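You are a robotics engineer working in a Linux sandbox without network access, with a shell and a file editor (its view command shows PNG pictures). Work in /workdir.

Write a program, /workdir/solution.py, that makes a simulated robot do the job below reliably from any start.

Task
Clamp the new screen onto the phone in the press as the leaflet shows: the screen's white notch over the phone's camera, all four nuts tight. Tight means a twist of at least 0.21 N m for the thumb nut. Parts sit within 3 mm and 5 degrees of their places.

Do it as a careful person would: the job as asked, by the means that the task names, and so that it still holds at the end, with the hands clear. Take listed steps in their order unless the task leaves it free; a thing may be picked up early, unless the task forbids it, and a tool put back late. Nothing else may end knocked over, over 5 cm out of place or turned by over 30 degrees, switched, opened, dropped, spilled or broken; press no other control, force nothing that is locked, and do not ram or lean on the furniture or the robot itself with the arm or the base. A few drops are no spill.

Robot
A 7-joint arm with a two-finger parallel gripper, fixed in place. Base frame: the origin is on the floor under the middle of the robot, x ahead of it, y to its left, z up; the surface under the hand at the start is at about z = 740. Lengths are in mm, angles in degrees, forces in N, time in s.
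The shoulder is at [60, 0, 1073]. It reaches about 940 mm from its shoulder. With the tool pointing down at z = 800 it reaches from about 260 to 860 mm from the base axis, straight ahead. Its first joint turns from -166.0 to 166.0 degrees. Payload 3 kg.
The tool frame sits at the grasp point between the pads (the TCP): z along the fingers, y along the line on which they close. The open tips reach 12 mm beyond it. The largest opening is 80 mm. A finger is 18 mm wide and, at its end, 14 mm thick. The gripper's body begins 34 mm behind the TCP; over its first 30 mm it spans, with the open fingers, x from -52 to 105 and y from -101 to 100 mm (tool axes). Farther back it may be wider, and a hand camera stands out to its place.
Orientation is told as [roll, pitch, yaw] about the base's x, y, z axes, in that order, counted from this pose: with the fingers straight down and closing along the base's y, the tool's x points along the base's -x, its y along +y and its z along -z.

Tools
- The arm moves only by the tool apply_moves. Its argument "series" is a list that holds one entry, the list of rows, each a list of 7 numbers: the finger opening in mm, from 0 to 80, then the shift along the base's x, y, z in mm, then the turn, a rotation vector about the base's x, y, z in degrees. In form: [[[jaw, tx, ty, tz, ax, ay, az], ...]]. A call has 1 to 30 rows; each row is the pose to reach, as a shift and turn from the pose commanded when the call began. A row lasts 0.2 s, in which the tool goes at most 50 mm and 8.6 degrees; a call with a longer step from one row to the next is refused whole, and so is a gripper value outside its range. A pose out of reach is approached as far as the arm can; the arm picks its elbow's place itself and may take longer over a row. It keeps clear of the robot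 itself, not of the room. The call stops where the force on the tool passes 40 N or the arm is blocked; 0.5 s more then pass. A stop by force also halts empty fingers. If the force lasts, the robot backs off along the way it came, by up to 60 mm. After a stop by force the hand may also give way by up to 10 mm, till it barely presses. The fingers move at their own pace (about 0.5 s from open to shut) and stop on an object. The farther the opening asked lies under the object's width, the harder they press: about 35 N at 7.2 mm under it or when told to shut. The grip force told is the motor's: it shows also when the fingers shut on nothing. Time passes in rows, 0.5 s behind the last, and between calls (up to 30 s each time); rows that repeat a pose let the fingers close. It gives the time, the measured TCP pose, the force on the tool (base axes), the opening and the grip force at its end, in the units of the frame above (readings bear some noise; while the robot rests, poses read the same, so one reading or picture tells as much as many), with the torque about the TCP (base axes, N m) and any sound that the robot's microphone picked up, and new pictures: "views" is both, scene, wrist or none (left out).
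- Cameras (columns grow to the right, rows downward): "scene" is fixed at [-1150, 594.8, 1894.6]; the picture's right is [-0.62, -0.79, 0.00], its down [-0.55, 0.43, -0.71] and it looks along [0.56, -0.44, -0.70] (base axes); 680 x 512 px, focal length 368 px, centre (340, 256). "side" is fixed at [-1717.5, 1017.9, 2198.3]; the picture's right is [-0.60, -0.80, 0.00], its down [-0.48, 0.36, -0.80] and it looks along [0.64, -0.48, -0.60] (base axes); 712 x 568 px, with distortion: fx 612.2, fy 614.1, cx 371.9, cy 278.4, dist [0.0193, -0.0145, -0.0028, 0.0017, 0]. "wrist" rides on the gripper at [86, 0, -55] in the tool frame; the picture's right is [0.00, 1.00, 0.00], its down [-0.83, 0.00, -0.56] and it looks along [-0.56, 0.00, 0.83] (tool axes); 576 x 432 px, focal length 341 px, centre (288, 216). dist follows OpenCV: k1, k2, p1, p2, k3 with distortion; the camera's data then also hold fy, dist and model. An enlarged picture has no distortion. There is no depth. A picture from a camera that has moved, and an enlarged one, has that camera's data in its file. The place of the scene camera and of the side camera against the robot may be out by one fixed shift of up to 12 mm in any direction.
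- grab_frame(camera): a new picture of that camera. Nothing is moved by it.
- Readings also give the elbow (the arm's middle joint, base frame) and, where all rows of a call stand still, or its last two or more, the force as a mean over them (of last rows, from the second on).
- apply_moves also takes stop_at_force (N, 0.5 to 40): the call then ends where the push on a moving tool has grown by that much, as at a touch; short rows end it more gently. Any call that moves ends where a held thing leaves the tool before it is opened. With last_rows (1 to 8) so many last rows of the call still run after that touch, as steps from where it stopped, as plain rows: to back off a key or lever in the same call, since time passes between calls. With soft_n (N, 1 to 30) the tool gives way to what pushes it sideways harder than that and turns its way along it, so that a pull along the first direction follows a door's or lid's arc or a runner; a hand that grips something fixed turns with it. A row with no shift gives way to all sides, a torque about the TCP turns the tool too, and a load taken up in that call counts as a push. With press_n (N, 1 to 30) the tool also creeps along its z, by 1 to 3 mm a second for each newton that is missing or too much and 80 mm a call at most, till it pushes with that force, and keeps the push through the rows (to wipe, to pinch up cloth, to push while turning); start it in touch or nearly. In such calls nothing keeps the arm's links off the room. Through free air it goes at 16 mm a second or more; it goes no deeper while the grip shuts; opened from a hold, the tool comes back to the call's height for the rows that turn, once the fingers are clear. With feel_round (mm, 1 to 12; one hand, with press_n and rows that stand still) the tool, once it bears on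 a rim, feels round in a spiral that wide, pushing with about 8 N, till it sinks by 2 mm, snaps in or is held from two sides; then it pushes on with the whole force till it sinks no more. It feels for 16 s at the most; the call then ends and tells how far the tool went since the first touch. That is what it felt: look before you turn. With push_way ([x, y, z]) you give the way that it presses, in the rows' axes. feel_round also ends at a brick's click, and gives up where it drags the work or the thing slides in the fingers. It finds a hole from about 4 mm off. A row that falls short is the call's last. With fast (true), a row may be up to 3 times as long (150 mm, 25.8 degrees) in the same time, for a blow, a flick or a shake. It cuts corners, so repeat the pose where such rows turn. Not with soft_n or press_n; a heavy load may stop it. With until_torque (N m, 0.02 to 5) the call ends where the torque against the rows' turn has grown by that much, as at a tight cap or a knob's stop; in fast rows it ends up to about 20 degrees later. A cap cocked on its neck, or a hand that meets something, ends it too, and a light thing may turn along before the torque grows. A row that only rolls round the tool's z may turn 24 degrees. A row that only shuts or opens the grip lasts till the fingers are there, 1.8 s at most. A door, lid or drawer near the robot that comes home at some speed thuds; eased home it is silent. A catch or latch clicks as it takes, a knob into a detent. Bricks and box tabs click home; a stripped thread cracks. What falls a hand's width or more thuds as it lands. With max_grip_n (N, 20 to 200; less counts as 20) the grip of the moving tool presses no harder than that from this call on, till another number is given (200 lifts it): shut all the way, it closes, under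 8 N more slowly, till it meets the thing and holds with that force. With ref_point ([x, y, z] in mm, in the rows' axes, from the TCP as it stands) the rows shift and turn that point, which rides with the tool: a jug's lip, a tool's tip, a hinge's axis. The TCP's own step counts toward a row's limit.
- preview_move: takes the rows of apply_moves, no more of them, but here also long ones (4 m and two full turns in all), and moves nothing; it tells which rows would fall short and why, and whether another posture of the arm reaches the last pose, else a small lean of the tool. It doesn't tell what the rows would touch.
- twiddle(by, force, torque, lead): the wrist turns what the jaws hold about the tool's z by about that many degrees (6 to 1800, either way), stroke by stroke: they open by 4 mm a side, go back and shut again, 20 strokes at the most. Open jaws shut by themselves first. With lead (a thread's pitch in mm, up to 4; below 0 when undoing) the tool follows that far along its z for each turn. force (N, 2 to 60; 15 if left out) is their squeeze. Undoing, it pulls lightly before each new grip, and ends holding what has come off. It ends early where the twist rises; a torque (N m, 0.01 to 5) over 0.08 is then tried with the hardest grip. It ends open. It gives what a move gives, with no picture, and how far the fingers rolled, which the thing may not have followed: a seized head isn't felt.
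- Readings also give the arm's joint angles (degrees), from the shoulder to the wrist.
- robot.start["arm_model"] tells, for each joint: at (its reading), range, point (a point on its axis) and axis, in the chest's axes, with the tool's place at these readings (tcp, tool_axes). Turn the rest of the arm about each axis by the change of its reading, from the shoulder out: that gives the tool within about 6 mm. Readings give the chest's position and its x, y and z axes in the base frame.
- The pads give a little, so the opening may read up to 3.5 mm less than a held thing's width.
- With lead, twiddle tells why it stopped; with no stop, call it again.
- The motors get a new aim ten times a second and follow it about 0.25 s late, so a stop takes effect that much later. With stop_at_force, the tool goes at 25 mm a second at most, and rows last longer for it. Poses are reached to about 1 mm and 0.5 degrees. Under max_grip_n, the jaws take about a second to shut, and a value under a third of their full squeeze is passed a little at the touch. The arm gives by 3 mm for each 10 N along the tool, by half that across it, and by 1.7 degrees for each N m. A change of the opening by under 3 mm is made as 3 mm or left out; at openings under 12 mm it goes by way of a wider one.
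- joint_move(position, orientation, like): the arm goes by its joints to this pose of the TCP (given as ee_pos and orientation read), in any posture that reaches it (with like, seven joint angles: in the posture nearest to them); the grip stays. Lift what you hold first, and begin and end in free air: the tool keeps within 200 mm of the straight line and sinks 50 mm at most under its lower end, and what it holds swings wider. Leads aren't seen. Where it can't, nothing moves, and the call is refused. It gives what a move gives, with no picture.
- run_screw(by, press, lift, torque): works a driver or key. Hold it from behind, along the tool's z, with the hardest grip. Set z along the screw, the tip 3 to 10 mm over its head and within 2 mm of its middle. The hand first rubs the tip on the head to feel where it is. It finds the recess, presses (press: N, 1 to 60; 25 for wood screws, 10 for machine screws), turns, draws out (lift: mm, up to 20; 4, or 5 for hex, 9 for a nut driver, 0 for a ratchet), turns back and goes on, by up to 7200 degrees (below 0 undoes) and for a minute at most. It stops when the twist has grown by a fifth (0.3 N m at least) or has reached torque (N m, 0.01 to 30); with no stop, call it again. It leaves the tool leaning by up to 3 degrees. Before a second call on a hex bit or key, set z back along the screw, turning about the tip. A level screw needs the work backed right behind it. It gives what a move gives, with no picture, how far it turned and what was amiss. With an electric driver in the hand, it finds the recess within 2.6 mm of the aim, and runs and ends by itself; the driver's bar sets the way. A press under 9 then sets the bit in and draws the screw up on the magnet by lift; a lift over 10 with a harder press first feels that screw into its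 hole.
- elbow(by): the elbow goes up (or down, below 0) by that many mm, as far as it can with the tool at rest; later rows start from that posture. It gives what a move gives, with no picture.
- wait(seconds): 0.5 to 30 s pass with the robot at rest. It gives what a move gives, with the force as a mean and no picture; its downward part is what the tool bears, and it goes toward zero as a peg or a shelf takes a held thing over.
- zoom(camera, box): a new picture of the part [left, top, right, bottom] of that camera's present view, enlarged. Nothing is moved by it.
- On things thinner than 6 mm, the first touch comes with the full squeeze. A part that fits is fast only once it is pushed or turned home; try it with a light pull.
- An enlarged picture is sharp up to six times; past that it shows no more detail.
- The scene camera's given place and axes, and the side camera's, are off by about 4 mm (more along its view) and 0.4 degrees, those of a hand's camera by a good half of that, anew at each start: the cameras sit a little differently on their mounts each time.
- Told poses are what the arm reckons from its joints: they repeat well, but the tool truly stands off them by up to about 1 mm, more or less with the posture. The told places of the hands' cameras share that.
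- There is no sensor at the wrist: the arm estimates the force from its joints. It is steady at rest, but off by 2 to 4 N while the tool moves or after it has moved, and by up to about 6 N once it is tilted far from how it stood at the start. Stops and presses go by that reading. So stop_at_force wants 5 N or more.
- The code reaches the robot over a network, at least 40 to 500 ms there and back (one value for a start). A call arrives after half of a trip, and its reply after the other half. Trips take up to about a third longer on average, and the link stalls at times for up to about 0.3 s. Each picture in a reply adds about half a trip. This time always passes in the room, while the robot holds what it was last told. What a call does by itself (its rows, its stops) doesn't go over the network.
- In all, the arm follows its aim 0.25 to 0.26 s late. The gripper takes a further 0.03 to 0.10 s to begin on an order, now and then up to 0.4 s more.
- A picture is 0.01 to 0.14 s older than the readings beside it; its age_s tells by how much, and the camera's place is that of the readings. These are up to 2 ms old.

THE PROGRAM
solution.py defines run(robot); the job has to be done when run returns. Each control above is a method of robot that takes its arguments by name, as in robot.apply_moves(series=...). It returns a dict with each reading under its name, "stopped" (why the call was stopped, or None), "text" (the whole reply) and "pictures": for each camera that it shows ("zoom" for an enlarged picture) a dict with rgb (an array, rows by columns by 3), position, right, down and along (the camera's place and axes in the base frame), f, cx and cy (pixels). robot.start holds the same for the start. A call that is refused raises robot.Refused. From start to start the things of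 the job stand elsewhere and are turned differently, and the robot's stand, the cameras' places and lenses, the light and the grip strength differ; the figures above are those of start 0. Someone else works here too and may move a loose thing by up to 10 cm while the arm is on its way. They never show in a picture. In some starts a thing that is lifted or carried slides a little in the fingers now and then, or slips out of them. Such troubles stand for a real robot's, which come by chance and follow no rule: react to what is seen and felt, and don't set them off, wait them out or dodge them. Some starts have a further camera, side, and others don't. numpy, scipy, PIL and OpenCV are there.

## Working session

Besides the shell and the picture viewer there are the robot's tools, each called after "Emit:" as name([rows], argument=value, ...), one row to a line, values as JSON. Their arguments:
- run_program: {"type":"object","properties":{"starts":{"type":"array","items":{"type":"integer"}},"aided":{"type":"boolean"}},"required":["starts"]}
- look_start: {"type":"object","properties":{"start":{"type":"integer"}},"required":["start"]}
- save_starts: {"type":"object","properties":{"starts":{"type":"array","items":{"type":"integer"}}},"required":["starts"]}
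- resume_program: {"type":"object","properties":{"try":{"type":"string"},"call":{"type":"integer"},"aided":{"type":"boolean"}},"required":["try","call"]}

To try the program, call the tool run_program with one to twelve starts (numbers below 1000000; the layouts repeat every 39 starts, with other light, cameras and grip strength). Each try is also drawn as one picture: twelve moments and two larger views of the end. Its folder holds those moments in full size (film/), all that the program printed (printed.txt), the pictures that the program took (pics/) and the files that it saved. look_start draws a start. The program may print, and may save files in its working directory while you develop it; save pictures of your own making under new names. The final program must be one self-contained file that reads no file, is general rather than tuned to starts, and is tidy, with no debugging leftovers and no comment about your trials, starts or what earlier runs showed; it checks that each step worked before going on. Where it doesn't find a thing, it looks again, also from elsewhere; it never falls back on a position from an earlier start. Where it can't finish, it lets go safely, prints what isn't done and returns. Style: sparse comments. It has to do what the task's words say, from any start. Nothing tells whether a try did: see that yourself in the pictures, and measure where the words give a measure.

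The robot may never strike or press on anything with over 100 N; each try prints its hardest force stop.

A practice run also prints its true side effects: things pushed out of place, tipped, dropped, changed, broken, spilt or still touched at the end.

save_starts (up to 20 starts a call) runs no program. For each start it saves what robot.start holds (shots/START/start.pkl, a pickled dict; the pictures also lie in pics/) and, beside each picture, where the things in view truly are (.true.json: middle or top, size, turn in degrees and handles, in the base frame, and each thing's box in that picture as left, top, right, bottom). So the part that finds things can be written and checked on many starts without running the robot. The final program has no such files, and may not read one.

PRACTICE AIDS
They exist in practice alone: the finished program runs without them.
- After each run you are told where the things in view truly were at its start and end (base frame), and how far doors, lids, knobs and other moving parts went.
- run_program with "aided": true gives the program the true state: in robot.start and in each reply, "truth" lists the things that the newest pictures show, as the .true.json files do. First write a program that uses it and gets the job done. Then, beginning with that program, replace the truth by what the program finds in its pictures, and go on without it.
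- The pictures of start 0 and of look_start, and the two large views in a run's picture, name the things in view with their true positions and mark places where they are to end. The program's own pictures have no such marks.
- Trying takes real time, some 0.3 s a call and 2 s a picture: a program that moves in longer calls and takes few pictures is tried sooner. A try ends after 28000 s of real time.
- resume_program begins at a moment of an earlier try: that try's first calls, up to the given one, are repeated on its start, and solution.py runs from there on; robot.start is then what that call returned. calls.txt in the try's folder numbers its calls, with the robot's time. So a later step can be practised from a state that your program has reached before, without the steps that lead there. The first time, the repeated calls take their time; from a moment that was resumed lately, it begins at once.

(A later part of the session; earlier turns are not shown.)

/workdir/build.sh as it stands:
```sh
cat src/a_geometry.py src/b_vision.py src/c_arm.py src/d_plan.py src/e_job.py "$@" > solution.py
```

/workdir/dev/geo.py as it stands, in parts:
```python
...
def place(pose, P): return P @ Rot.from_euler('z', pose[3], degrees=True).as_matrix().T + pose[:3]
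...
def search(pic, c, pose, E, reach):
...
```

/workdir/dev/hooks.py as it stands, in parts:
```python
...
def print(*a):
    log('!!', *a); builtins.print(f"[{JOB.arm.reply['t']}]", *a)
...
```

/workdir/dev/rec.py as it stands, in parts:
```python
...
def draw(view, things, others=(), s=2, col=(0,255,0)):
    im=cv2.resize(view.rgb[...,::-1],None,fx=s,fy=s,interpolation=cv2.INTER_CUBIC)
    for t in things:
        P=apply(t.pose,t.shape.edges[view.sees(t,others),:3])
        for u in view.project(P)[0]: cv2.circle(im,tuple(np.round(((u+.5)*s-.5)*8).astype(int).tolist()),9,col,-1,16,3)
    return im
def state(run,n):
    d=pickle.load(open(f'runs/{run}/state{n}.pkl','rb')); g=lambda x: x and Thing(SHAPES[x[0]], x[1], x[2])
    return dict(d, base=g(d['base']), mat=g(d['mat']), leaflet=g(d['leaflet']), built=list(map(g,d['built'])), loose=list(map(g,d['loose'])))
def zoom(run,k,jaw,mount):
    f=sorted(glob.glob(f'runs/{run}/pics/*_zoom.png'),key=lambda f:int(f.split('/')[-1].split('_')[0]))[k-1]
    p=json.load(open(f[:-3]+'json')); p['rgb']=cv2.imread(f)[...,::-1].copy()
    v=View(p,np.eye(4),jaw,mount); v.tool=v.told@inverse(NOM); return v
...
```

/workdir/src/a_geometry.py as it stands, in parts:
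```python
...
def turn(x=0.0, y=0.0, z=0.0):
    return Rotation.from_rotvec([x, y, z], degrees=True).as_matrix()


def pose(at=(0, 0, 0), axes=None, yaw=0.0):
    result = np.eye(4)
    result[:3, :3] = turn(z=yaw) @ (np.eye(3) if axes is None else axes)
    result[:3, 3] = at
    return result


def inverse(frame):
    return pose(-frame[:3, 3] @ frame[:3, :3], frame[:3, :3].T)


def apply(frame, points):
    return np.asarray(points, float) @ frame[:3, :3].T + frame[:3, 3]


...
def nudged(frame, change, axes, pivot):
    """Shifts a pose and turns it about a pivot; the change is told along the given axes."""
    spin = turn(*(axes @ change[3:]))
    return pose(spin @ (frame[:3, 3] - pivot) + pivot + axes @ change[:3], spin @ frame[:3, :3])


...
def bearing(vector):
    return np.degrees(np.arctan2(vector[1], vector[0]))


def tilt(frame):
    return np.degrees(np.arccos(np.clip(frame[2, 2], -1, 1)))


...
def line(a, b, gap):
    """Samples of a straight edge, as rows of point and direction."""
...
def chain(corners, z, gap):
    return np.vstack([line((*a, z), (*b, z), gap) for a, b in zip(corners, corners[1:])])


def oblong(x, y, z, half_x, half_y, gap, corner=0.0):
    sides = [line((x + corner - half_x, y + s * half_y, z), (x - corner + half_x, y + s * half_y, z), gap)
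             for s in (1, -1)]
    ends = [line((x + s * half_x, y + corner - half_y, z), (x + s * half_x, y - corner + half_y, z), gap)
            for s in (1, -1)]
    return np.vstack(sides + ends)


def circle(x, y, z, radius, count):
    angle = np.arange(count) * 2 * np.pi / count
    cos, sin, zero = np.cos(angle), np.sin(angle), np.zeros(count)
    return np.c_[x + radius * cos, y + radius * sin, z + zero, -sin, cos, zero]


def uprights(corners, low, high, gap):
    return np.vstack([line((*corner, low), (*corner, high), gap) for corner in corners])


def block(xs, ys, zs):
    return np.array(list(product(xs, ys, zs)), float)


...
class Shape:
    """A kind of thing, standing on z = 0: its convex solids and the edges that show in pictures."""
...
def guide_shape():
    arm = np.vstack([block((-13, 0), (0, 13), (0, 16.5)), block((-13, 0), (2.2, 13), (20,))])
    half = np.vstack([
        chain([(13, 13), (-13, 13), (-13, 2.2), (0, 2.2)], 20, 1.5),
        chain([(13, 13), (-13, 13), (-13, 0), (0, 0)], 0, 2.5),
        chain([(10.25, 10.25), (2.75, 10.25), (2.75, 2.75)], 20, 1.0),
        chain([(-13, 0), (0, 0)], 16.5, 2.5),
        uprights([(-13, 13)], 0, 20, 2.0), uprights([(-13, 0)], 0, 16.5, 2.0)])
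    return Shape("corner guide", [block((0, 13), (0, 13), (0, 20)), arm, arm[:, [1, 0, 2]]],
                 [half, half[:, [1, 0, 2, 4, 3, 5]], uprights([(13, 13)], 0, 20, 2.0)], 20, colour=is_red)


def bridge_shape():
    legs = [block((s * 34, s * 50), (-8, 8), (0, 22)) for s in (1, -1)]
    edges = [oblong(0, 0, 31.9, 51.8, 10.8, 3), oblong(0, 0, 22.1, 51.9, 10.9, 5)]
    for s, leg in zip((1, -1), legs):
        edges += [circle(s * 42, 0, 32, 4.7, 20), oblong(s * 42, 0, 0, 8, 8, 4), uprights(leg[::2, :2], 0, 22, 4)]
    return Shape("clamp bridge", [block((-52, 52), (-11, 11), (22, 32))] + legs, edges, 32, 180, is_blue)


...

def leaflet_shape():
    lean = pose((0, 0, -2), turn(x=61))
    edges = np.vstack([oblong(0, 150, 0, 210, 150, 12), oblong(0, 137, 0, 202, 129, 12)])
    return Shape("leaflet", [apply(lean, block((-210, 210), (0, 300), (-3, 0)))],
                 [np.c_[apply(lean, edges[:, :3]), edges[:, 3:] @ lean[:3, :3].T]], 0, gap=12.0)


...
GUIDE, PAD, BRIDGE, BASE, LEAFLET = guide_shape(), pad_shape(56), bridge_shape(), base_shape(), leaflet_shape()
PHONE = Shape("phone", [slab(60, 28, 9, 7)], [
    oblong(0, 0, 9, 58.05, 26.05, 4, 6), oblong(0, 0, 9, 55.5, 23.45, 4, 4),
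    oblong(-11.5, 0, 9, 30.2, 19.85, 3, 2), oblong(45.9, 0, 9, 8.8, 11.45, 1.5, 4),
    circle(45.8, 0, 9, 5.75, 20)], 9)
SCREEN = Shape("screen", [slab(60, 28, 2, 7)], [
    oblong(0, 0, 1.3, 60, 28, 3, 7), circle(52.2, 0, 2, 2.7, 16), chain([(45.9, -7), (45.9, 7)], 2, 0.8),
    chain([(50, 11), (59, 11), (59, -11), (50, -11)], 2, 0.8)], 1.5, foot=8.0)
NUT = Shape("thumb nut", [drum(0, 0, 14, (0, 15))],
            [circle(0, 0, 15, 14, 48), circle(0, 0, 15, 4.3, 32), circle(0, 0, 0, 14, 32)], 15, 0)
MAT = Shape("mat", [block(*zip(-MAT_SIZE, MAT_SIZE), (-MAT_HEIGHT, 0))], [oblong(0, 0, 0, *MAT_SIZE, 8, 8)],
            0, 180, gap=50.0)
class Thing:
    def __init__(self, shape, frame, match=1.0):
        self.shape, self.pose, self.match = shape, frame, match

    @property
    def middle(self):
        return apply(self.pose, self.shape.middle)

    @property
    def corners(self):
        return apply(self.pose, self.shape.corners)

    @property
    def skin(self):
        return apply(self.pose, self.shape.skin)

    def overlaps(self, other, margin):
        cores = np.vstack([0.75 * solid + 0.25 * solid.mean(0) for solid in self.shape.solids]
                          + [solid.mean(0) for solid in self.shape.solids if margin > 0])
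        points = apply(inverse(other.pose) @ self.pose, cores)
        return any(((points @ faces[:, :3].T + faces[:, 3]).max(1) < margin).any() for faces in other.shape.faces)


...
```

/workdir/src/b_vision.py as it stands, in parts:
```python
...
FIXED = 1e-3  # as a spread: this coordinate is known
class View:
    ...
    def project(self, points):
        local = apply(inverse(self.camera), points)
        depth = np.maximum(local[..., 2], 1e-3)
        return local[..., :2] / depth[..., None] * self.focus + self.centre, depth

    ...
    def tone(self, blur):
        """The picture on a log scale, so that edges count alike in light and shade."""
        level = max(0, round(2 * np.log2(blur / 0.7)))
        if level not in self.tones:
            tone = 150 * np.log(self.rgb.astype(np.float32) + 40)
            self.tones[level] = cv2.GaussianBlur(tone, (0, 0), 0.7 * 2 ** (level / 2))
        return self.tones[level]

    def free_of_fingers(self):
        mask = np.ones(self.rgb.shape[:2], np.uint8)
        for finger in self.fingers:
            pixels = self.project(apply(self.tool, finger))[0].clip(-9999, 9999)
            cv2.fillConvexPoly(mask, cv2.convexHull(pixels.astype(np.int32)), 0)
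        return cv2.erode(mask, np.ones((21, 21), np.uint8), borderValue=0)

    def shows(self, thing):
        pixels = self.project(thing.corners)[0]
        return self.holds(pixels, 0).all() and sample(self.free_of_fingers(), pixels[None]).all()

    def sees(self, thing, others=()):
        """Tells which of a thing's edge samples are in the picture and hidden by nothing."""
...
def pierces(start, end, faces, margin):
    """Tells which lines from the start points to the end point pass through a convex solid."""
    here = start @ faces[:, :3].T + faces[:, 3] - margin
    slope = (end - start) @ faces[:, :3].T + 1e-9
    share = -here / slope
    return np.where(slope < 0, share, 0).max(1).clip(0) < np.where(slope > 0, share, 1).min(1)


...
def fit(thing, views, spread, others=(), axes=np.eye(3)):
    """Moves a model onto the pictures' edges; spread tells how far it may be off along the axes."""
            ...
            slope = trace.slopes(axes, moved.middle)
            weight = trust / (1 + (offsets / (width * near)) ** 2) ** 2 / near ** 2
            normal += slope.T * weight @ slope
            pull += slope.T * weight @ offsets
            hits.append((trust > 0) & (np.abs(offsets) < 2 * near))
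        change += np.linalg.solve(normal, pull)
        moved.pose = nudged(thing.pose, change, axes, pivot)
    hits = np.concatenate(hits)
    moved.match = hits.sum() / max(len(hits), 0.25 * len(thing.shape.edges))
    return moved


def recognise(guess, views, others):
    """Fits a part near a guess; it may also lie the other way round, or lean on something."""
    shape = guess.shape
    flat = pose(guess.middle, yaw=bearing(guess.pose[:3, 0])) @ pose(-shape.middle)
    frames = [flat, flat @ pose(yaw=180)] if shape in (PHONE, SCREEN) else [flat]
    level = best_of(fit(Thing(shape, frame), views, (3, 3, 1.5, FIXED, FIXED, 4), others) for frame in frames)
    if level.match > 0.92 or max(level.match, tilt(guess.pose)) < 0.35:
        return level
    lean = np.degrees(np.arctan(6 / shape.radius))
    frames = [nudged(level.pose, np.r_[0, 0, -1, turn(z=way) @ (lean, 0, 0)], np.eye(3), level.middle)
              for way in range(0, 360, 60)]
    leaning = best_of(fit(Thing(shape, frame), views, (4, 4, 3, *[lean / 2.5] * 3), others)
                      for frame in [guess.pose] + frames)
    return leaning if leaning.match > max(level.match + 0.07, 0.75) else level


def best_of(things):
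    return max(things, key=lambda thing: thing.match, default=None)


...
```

View /workdir/tmp/m.png

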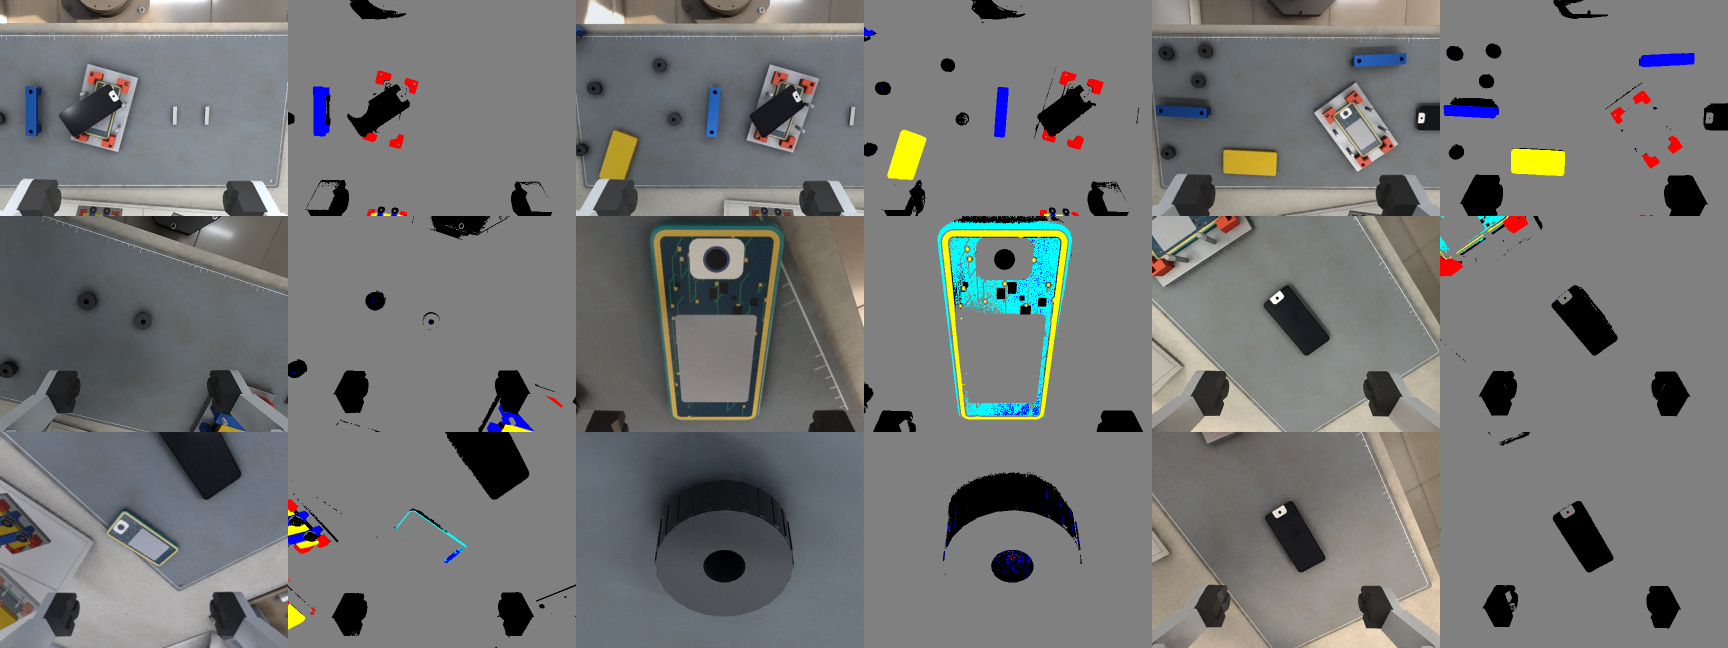

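```bash
cd /workdir; cp -r src tmp/src_014; python3 - <<'E'
p='src/a_geometry.py'; s=open(p).read()
s=s.replace("""        chain([(10.25, 10.25), (2.75, 10.25), (2.75, 2.75)], 20, 1.0),
""","""        chain([(10.25, 10.25), (2.75, 10.25), (2.75, 2.75)], 20, 1.0),
        chain([(10.25, 10.25), (2.75, 10.25), (2.75, 2.75)], 0, 1.5),
""")
s=s.replace("""    edges = [oblong(0, 0, 31.9, 51.8, 10.8, 3), oblong(0, 0, 22.1, 51.9, 10.9, 5)]
""","""    edges = [oblong(0, 0, 31.9, 51.8, 10.8, 3), oblong(0, 0, 22.1, 51.9, 10.9, 5),
             uprights(product((-51.9, 51.9), (-10.9, 10.9)), 22, 32, 3)]
""")
s=s.replace("""            [circle(0, 0, 15, 14, 48), circle(0, 0, 15, 4.3, 32), circle(0, 0, 0, 14, 32)], 15, 0)""",
"""            [circle(0, 0, z, radius, 40) for z in (0, 15) for radius in (4.3, 14)], 15, 0)""")
s=s.replace('''def leaflet_shape():''','''def with_parts(shape, parts):
    """The shape with the parts as one; they are posed in its frame."""
    return Shape(shape.name, shape.solids + [apply(part.pose, solid) for part in parts for solid in part.shape.solids],
                 [shape.edges] + [moved_edges(part.pose, part.shape.edges[::2]) for part in parts], shape.outline_z)


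def leaflet_shape():''')
s=s.replace("""                 [np.c_[apply(lean, edges[:, :3]), edges[:, 3:] @ lean[:3, :3].T]], 0, gap=12.0)""","""                 [moved_edges(lean, edges)], 0, gap=12.0)""")
s=s.replace('''def block(xs, ys, zs):''','''def moved_edges(frame, edges):
    return np.c_[apply(frame, edges[:, :3]), edges[:, 3:] @ frame[:3, :3].T]


def block(xs, ys, zs):''')
s=s.replace('''MAT = Shape("mat"''','''RESTS = Shape("screen rests", [block((-30, 30), (-16, 16), (-8, 0))], [np.empty((0, 6))], 0)
MAT = Shape("mat"''')
s=s.replace('''    def overlaps(self''','''    @property
    def bottom(self):
        return apply(self.pose, np.vstack(self.shape.solids))[:, 2].min()

    def overlaps(self''')
open(p,'w').write(s)

p='src/b_vision.py'; s=open(p).read()
old=s[s.index("    def free_of_fingers"):s.index("    def shows")]
s=s.replace(old,'''    def clear_of(self, solids, margin):
        """A mask of the pixels that lie more than the margin away from the solids."""
        mask = np.ones(self.rgb.shape[:2], np.uint8)
        for solid in solids:
            pixels = self.project(solid)[0].clip(-9999, 9999)
            cv2.fillConvexPoly(mask, cv2.convexHull(pixels.astype(np.int32)), 0)
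        return cv2.erode(mask, np.ones((2 * margin + 1,) * 2, np.uint8), borderValue=0)

    @cached_property
    def free_of_fingers(self):
        return self.clear_of([apply(self.tool, finger) for finger in self.fingers], 10)

''')
s=s.replace("free_of_fingers()","free_of_fingers")
s=s.replace("max(len(hits), 0.25 * len(thing.shape.edges))","max(len(hits), min(0.25 * len(thing.shape.edges), 70))")
old=s[s.index("def recognise"):s.index("def best_of")]
s=s.replace(old,'''def recognise(guess, views, others, floor):
    """Fits a part near a guess; it may also lie the other way round, or lean on something."""
    shape = guess.shape
    flat = pose(guess.middle, yaw=bearing(guess.pose[:3, 0])) @ pose(-shape.middle)
    frames = [flat, flat @ pose(yaw=180)] if shape in (PHONE, SCREEN) else [flat]
    level = best_of(fit(Thing(shape, frame), views, (3, 3, 1.5, FIXED, FIXED, 4), others) for frame in frames)
    if tilt(guess.pose) > 2:
        same = fit(guess, views, (2, 2, 2, 3, 3, 3), others)
        if same.match > level.match + 0.05 and same.bottom > floor - 3:
            return same
    if not 0.35 < level.match < 0.92:
        return level
    lean = np.degrees(np.arctan(6 / shape.radius))
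    frames = [nudged(level.pose, np.r_[0, 0, -1, turn(z=way) @ (lean, 0, 0)], np.eye(3), level.middle)
              for way in range(0, 360, 60)]
    fits = [fit(Thing(shape, frame), views, (4, 4, 3, *[lean / 2.5] * 3), others) for frame in frames]
    return best_of([level] + [thing for thing in fits
                              if thing.match > max(level.match + 0.07, 0.75) and thing.bottom > floor - 3])


''')
s+='''

class Clues:
    """The edges and the colour in a picture that no known thing accounts for."""

    def __init__(self, view, shape, others):
        self.view, tone = view, view.tone(1.0)
        slope = np.sqrt(((cv2.Sobel(tone, -1, 1, 0) + 1j * cv2.Sobel(tone, -1, 0, 1)) ** 2).sum(2))
        edges = cv2.Canny(slope.real.astype(np.int16), slope.imag.astype(np.int16), 30, 60, L2gradient=True)
        edges *= view.free_of_fingers
        for other in others:
            for edge in moved_edges(other.pose, other.shape.edges[view.sees(other, others)]):
                ends = view.project(edge[:3] + np.outer((-2, 2), edge[3:]))[0].round().astype(int)
                cv2.line(edges, *ends.tolist(), 0, 3)
        way = np.angle(slope * 1j)
        self.distances = np.array([
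            cv2.distanceTransform(((edges == 0) | (np.abs(np.sin(way - k * np.pi / 8)) > 0.33)).astype(np.uint8),
                                  cv2.DIST_L2, 3) for k in range(8)])
        self.colour = np.zeros(edges.shape, np.float32)
        if shape.colour:
            alike = [apply(other.pose, solid) for other in others if other.shape is shape for solid in shape.solids]
            coloured = shape.colour(*view.rgb.transpose(2, 0, 1).astype(float)) * view.clear_of(alike, 2)
            self.colour = cv2.GaussianBlur(coloured.astype(np.float32), (0, 0), 3)


def tumbled(shape, views, place, floor, others):
    """Rough poses of a part that may lie in any attitude near the place, by a random search."""
    random, clues = np.random.default_rng(0), [Clues(view, shape, others) for view in views]
    sparse = np.unique((shape.edges[:, :3] * 6 / shape.radius).round(), axis=0, return_index=True)[1]
    edges = shape.edges[random.permutation(sparse)[:60]]
    ways = np.array([way / np.linalg.norm(way) for way in block(*[range(-2, 3)] * 3) if np.abs(way).max() == 2])
    shown = np.array([~np.any([pierces(edges[:, :3], 300 * way, faces, -0.45) for faces in shape.faces], 0)
                      for way in ways])
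    points = (edges[:, :3] - shape.middle).T.astype(np.float32)
    directions = edges[:, 3:].T.astype(np.float32)

    def rate(middles, spins, slack):
        total = 0
        for clue in clues:
            view, back = clue.view, inverse(clue.view.camera)
            axes, at = (back[:3, :3] @ spins).astype(np.float32), apply(back, middles).astype(np.float32)
            (x, y, z), (dx, dy, dz) = ((axes @ points + at[..., None]).swapaxes(0, 1),
                                       (axes @ directions).swapaxes(0, 1))
            column, row = ((v / z * view.focus + centre).clip(0, size - 1).round().astype(int)
                           for v, centre, size in zip((x, y), view.centre.tolist(), view.size.tolist()))
            way = (np.arctan2(dy * z - y * dz, dx * z - x * dz) * (8 / np.pi)).round().astype(int) % 8
            seen = shown[(-(at[:, None] @ axes)[:, 0] @ ways.T).argmax(1)]
            near = 1 / (1 + (clue.distances[way, row, column] * z / (view.focus * slack)) ** 2)
            total = total + (near * seen).sum(1) / (seen.sum(1) + 3) + clue.colour[row, column].mean(1)
        return total

    def drawn(count):
        leans = random.normal(size=(count, 3)) * (1, 1, 0) * random.choice((3, 15, 40, 100), (count, 1))
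        spins = (Rotation.from_rotvec(leans, degrees=True)
                 * Rotation.from_rotvec(np.outer(random.uniform(0, 7, count), (0, 0, 1)))).as_matrix()
        heights = random.uniform(-25, 50, count).clip(0) - (spins[:, 2] @ points).min(1)
        return np.c_[place[:2] + random.normal(size=(count, 2)) * 45, floor + heights], spins

    coarse, batches = 2 + shape.radius / 15, []
    for _ in range(60):
        middles, spins = drawn(5000)
        best = np.argsort(-rate(middles, spins, coarse))[:50]
        batches.append((middles[best], spins[best]))
    middles, spins = map(np.concatenate, zip(*batches))
    for slack, keep in zip(np.geomspace(coarse, 1.2, 4), (1500, 800, 500, 500)):
        score = rate(middles, spins, slack)
        for _ in range(40):
            steps = random.normal(size=(len(score), 6)) * slack * random.uniform(0.1, 1, (len(score), 1))
            moved, turned = middles + steps[:, :3], Rotation.from_rotvec(steps[:, 3:] * 1.5 / shape.radius).as_matrix() @ spins
            trial = rate(moved, turned, slack)
            better = trial > score
            middles[better], spins[better], score[better] = moved[better], turned[better], trial[better]
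        best = np.argsort(-score)[:keep]
        middles, spins = middles[best], spins[best]
    found = []
    for middle, spin in zip(middles, spins):
        if shape in (PAD, NUT) and spin[2, 2] < 0:
            spin = spin @ turn(x=180)
        thing = Thing(shape, pose(middle, spin) @ pose(-shape.middle))
        if len(found) < 15 and not any(thing.resembles(other) for other in found):
            found.append(thing)
    return found
'''
open(p,'w').write(s)
p='src/a_geometry.py'; s=open(p).read()
s=s.replace('''    def overlaps(self''','''    def resembles(self, other):
        """Tells whether the two lie much alike, leaving aside turns that change nothing."""
        axes = (self.pose[:3, :3] * other.pose[:3, :3]).sum(0)
        along = {0: 1, 180: abs(axes[0]), 360: axes[0]}[self.shape.period]
        return np.linalg.norm(self.middle - other.middle) < 4 and min(along, axes[2]) > 0.97

    def overlaps(self''')
open(p,'w').write(s)
E
grep -n "zoom" runs/014_start0/calls.txt | sed -n '44,50p'; cat > dev/u3.py <<'E'
exec(open('dev/rec.py').read())
run='014_start0'; st=state(run,5); base=st['base']
press=[base]+[Thing(p.shape,base.pose@p.pose) for p in st['built']]
views=[zoom(run,k,80,st['mount']) for k in (45,46,47)]
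t=time.time(); G=tumbled(SCREEN,views,base.middle,747,press); print(time.time()-t)
F=[fit(g,views,(2,2,2,3,3,3),press) for g in G]; print(time.time()-t)
for f in F[:8]: print(f.middle,round(tilt(f.pose)),round(bearing(f.pose[:3,0])),round(f.match,2))
b=best_of(F); ims=[]
for v in views:
    u=(v.project(b.middle)[0]*3).astype(int).clip(250,[1728-250,1296-250]); ims.append(draw(v,[b],press,s=3)[u[1]-250:u[1]+250,u[0]-250:u[0]+250])
cv2.imwrite('tmp/m.png',np.hstack(ims))
E
python3 dev/u3.py
```

```text
150:150 275.4 s zoom
153:153 284.4 s zoom
155:155 287.2 s zoom
157:157 290.0 s zoom
159:159 292.8 s zoom
161:161 307.5 s zoom
163:163 310.3 s zoom
2.970064878463745
3.6613776683807373
[147.41 375.38 791.23] 81 137 0.95
[161.72 364.72 814.67] 100 103 1.0
[167.47 364.33 827.07] 80 133 1.0
[162.91 360.91 803.36] 101 -54 1.0
[176.71 356.15 830.27] 80 -35 1.0
[148.58 383.14 830.28] 100 -75 1.0
[151.04 386.06 847.23] 80 -32 1.0
[160.07 367.7  813.11] 79 6 1.0
```

View /workdir/tmp/m.png

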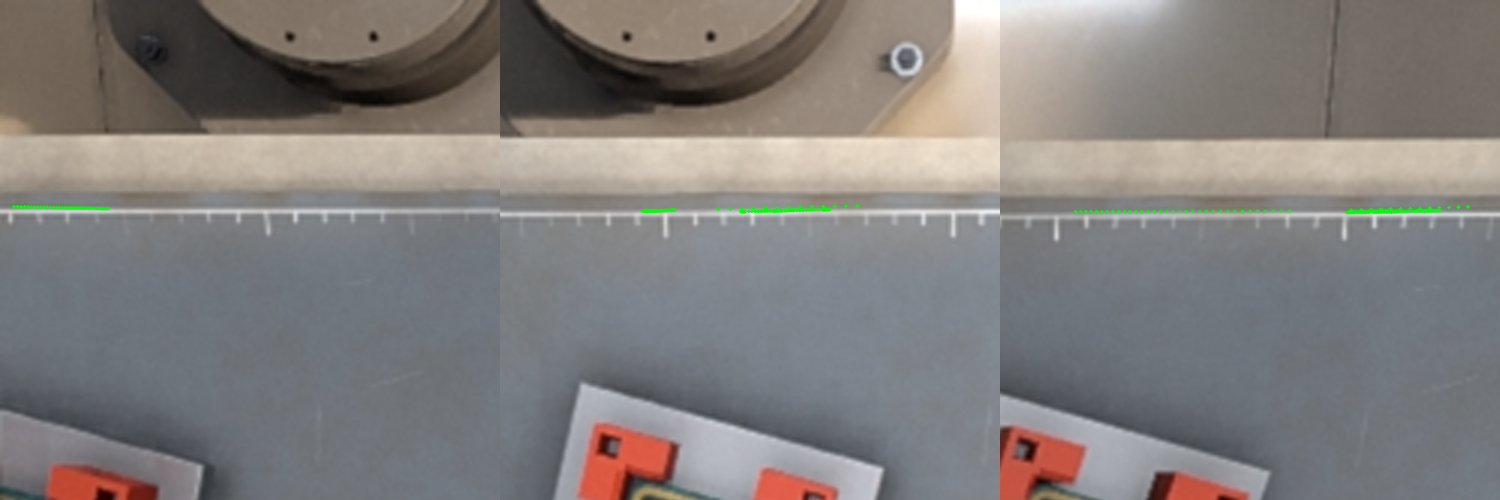

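```bash
cd /workdir && wc -l src/* dev/* && cat src/a_geometry.py
```

```text
   296 src/a_geometry.py
   360 src/b_vision.py
   116 src/c_arm.py
   107 src/d_plan.py
   453 src/e_job.py
    22 dev/e1.py
    23 dev/e2.py
    32 dev/e3.py
    41 dev/e4.py
    19 dev/g1.py
    19 dev/g2.py
    39 dev/g3.py
    68 dev/geo.py
    41 dev/h1.py
    32 dev/h2.py
    13 dev/h3.py
    29 dev/h4.py
    13 dev/h5.py
    24 dev/h6.py
    53 dev/hooks.py
    40 dev/lay.py
    39 dev/lib.py
    10 dev/mont.py
    28 dev/rec.py
    12 dev/sum.py
    25 dev/t1.py
    15 dev/t2.py
    24 dev/t3.py
    14 dev/t4.py
    14 dev/t5.py
    16 dev/t6.py
    17 dev/u1.py
    10 dev/u2.py
    11 dev/u3.py
     7 dev/z.py
  2082 total
"""Builds the screen press as its leaflet shows: guides, phone, screen, pad, bridges, nuts.

Parts are found by fitting edge models to pictures from the wrist camera. Lengths are in mm,
angles in degrees, and poses are 4 x 4 matrices in the base frame.
"""
from collections import namedtuple
from functools import cached_property
from itertools import product

import cv2
import numpy as np
from scipy import fft, ndimage
from scipy.spatial import ConvexHull
from scipy.spatial.transform import Rotation

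BENCH_Z = 740.0
SHOULDER = np.array([60.0, 0.0, 1073.0])
DOWN = np.diag([-1.0, 1.0, -1.0])
QUADRANTS = ((1, 1), (-1, -1), (-1, 1), (1, -1))


class Stuck(Exception):
    """The job cannot go on."""


# Poses

def turn(x=0.0, y=0.0, z=0.0):
    return Rotation.from_rotvec([x, y, z], degrees=True).as_matrix()


def pose(at=(0, 0, 0), axes=None, yaw=0.0):
    result = np.eye(4)
    result[:3, :3] = turn(z=yaw) @ (np.eye(3) if axes is None else axes)
    result[:3, 3] = at
    return result


def inverse(frame):
    return pose(-frame[:3, 3] @ frame[:3, :3], frame[:3, :3].T)


def apply(frame, points):
    return np.asarray(points, float) @ frame[:3, :3].T + frame[:3, 3]


def shifted(frame, shift):
    return pose(frame[:3, 3] + shift, frame[:3, :3])


def raised(frame, height):
    return shifted(frame, (0, 0, height))


def nudged(frame, change, axes, pivot):
    """Shifts a pose and turns it about a pivot; the change is told along the given axes."""
    spin = turn(*(axes @ change[3:]))
    return pose(spin @ (frame[:3, 3] - pivot) + pivot + axes @ change[:3], spin @ frame[:3, :3])


def rotvec(axes):
    return Rotation.from_matrix(axes).as_rotvec(degrees=True)


def change_to(end, start):
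    """The shift and the rotation vector that lead from one pose to another."""
    return np.r_[end[:3, 3] - start[:3, 3], rotvec(end[:3, :3] @ start[:3, :3].T)]


def apart(a, b):
    """Distance and angle between two poses."""
    return np.linalg.norm(change_to(a, b).reshape(2, 3), axis=1)


def bearing(vector):
    return np.degrees(np.arctan2(vector[1], vector[0]))


def tilt(frame):
    return np.degrees(np.arccos(np.clip(frame[2, 2], -1, 1)))


def wrap(angle, low=-180.0):
    return (angle - low) % 360 + low


# Models of the parts

def line(a, b, gap):
    """Samples of a straight edge, as rows of point and direction."""
    a, b = np.array(a, float), np.array(b, float)
    length = np.linalg.norm(b - a)
    count = max(1, round(length / gap) - 1)
    share = np.arange(1, count + 1)[:, None] / (count + 1)
    return np.c_[a + share * (b - a), np.tile((b - a) / length, (count, 1))]


def chain(corners, z, gap):
    return np.vstack([line((*a, z), (*b, z), gap) for a, b in zip(corners, corners[1:])])


def oblong(x, y, z, half_x, half_y, gap, corner=0.0):
    sides = [line((x + corner - half_x, y + s * half_y, z), (x - corner + half_x, y + s * half_y, z), gap)
             for s in (1, -1)]
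    ends = [line((x + s * half_x, y + corner - half_y, z), (x + s * half_x, y - corner + half_y, z), gap)
            for s in (1, -1)]
    return np.vstack(sides + ends)


def circle(x, y, z, radius, count):
    angle = np.arange(count) * 2 * np.pi / count
    cos, sin, zero = np.cos(angle), np.sin(angle), np.zeros(count)
    return np.c_[x + radius * cos, y + radius * sin, z + zero, -sin, cos, zero]


def uprights(corners, low, high, gap):
    return np.vstack([line((*corner, low), (*corner, high), gap) for corner in corners])


def moved_edges(frame, edges):
    return np.c_[apply(frame, edges[:, :3]), edges[:, 3:] @ frame[:3, :3].T]


def block(xs, ys, zs):
    return np.array(list(product(xs, ys, zs)), float)


def drum(x, y, radius, zs):
    return np.vstack([circle(x, y, z, radius, 24)[:, :3] for z in zs])


def slab(half_x, half_y, height, corner):
    return np.vstack([drum(i * (half_x - corner), j * (half_y - corner), corner, (0, height))
                      for i, j in QUADRANTS])


def faces_of(solid):
    """Planes of a convex solid, as rows of outward normal and offset."""
    return np.unique(ConvexHull(solid).equations.round(4), axis=0)


def skin_of(solid, gap):
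    """Points spread over the surface of a convex solid."""
    points = []
    for a, b, c in solid[ConvexHull(solid).simplices]:
        count = int(max(map(np.linalg.norm, (b - a, c - a, c - b))) / gap) + 1
        i, j = np.triu_indices(count + 1)
        points.append(a + (np.outer(i, b - a) + np.outer(count - j, c - a)) / count)
    points = np.vstack(points)
    return points[np.unique((points / gap).round(), axis=0, return_index=True)[1]]


class Shape:
    """A kind of thing, standing on z = 0: its convex solids and the edges that show in pictures."""

    def __init__(self, name, solids, edges, outline_z, period=360, colour=None, foot=0.0, gap=2.0):
        self.name, self.solids, self.edges = name, solids, np.vstack(edges)
        self.outline_z, self.period, self.colour, self.foot, self.gap = outline_z, period, colour, foot, gap
        self.faces = [faces_of(solid) for solid in solids]
        corners = np.vstack(solids)
        self.corners = block(*zip(corners.min(0), corners.max(0)))
        self.middle = self.corners.mean(0)
        self.height = corners[:, 2].max()
        self.radius = np.linalg.norm((corners - self.middle)[:, :2], axis=1).max()

    @cached_property
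    def skin(self):
        return np.vstack([skin_of(solid, self.gap) for solid in self.solids])


def is_red(r, g, b):
    return (r > 1.5 * g) & (r > 1.5 * b)


def is_blue(r, g, b):
    return (b > 1.9 * r) & (b > 1.25 * g)


def is_yellow(r, g, b):
    return (r > 1.7 * b) & (g > 1.6 * b) & (r < 1.5 * g)


def guide_shape():
    arm = np.vstack([block((-13, 0), (0, 13), (0, 16.5)), block((-13, 0), (2.2, 13), (20,))])
    half = np.vstack([
        chain([(13, 13), (-13, 13), (-13, 2.2), (0, 2.2)], 20, 1.5),
        chain([(13, 13), (-13, 13), (-13, 0), (0, 0)], 0, 2.5),
        chain([(10.25, 10.25), (2.75, 10.25), (2.75, 2.75)], 20, 1.0),
        chain([(10.25, 10.25), (2.75, 10.25), (2.75, 2.75)], 0, 1.5),
        chain([(-13, 0), (0, 0)], 16.5, 2.5),
        uprights([(-13, 13)], 0, 20, 2.0), uprights([(-13, 0)], 0, 16.5, 2.0)])
    return Shape("corner guide", [block((0, 13), (0, 13), (0, 20)), arm, arm[:, [1, 0, 2]]],
                 [half, half[:, [1, 0, 2, 4, 3, 5]], uprights([(13, 13)], 0, 20, 2.0)], 20, colour=is_red)


def bridge_shape():
    legs = [block((s * 34, s * 50), (-8, 8), (0, 22)) for s in (1, -1)]
    edges = [oblong(0, 0, 31.9, 51.8, 10.8, 3), oblong(0, 0, 22.1, 51.9, 10.9, 5),
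             uprights(product((-51.9, 51.9), (-10.9, 10.9)), 22, 32, 3)]
    for s, leg in zip((1, -1), legs):
        edges += [circle(s * 42, 0, 32, 4.7, 20), oblong(s * 42, 0, 0, 8, 8, 4), uprights(leg[::2, :2], 0, 22, 4)]
    return Shape("clamp bridge", [block((-52, 52), (-11, 11), (22, 32))] + legs, edges, 32, 180, is_blue)


def pad_shape(width):
    return Shape("press pad", [slab(60, width / 2, 10, 7)],
                 [oblong(0, 0, z, 59.8, width / 2 - 0.2, 3, 7) for z in (0.5, 9.6)], 10, 180, is_yellow)


def base_shape():
    solids, edges = [block((-85, 85), (-55, 55), (0, PLATE))], [oblong(0, 0, 11.8, 84.6, 54.7, 4)]
    for i, j in QUADRANTS:
        x, y = PEG * (i, j)
        solids.append(np.vstack([block((x - 3.5, x + 3.5), (y - 3.5, y + 3.5), (PLATE, PEG_TOP - 2)),
                                 block((x - 2.1, x + 2.1), (y - 2.1, y + 2.1), (PEG_TOP,))]))
        edges.append(oblong(x, y, PEG_TOP, 2.13, 2.13, 1.0))
        x, y = STUD * (i, j)
        solids.append(np.vstack([drum(x, y, 4, (PLATE, STUD_TOP - 1.5)), drum(x, y, 3, (STUD_TOP,))]))
        edges.append(circle(x, y, STUD_TOP, 2.96, 20))
    return Shape("press base", solids, edges, PLATE, 180)


def with_parts(shape, parts):
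    """The shape with the parts as one; they are posed in its frame."""
    return Shape(shape.name, shape.solids + [apply(part.pose, solid) for part in parts for solid in part.shape.solids],
                 [shape.edges] + [moved_edges(part.pose, part.shape.edges[::2]) for part in parts], shape.outline_z)


def leaflet_shape():
    lean = pose((0, 0, -2), turn(x=61))
    edges = np.vstack([oblong(0, 150, 0, 210, 150, 12), oblong(0, 137, 0, 202, 129, 12)])
    return Shape("leaflet", [apply(lean, block((-210, 210), (0, 300), (-3, 0)))],
                 [moved_edges(lean, edges)], 0, gap=12.0)


PLATE, PEG_TOP, STUD_TOP, THREAD_PITCH = 12.0, 23.0, 54.0, 1.25
PEG, STUD = np.array([67.1, 35.1]), np.array([26.0, 42.0])
MAT_SIZE, MAT_HEIGHT = np.array([429.0, 174.5]), 6.0

GUIDE, PAD, BRIDGE, BASE, LEAFLET = guide_shape(), pad_shape(56), bridge_shape(), base_shape(), leaflet_shape()
PHONE = Shape("phone", [slab(60, 28, 9, 7)], [
    oblong(0, 0, 9, 58.05, 26.05, 4, 6), oblong(0, 0, 9, 55.5, 23.45, 4, 4),
    oblong(-11.5, 0, 9, 30.2, 19.85, 3, 2), oblong(45.9, 0, 9, 8.8, 11.45, 1.5, 4),
    circle(45.8, 0, 9, 5.75, 20)], 9)
SCREEN = Shape("screen", [slab(60, 28, 2, 7)], [
    oblong(0, 0, 1.3, 60, 28, 3, 7), circle(52.2, 0, 2, 2.7, 16), chain([(45.9, -7), (45.9, 7)], 2, 0.8),
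    chain([(50, 11), (59, 11), (59, -11), (50, -11)], 2, 0.8)], 1.5, foot=8.0)
NUT = Shape("thumb nut", [drum(0, 0, 14, (0, 15))],
            [circle(0, 0, z, radius, 40) for z in (0, 15) for radius in (4.3, 14)], 15, 0)
RESTS = Shape("screen rests", [block((-30, 30), (-16, 16), (-8, 0))], [np.empty((0, 6))], 0)
MAT = Shape("mat", [block(*zip(-MAT_SIZE, MAT_SIZE), (-MAT_HEIGHT, 0))], [oblong(0, 0, 0, *MAT_SIZE, 8, 8)],
            0, 180, gap=50.0)


class Thing:
    def __init__(self, shape, frame, match=1.0):
        self.shape, self.pose, self.match = shape, frame, match

    @property
    def middle(self):
        return apply(self.pose, self.shape.middle)

    @property
    def corners(self):
        return apply(self.pose, self.shape.corners)

    @property
    def skin(self):
        return apply(self.pose, self.shape.skin)

    @property
    def bottom(self):
        return apply(self.pose, np.vstack(self.shape.solids))[:, 2].min()

    def resembles(self, other):
        """Tells whether the two lie much alike, leaving aside turns that change nothing."""
        axes = (self.pose[:3, :3] * other.pose[:3, :3]).sum(0)
        along = {0: 1, 180: abs(axes[0]), 360: axes[0]}[self.shape.period]
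        return np.linalg.norm(self.middle - other.middle) < 4 and min(along, axes[2]) > 0.97

    def overlaps(self, other, margin):
        cores = np.vstack([0.75 * solid + 0.25 * solid.mean(0) for solid in self.shape.solids]
                          + [solid.mean(0) for solid in self.shape.solids if margin > 0])
        points = apply(inverse(other.pose) @ self.pose, cores)
        return any(((points @ faces[:, :3].T + faces[:, 3]).max(1) < margin).any() for faces in other.shape.faces)


def hand_blocks(jaw):
    """Boxes round the fingers, the hand, its camera and the wrist, in the tool frame."""
    boxes = [((-22, 22), (-102, 102), (-70, -34)), ((-32, 32), (-102, 102), (-115, -70)),
             ((-53, -30), (-17, 17), (-83, -45)), ((75, 109), (-14, 14), (-83, -48)),
             ((-55, 55), (-90, 90), (-230, -115))]
    for side in (1, -1):
        for half, near, far, zs in ((9, 0, 14.5, (-6, 12)), (10.5, 5, 21, (-16, -6)), (10.5, 5, 26, (-34, -16))):
            boxes.append(((-half, half), sorted((side * (jaw / 2 + near), side * (jaw / 2 + far))), zs))
    return np.array(boxes, float)
```

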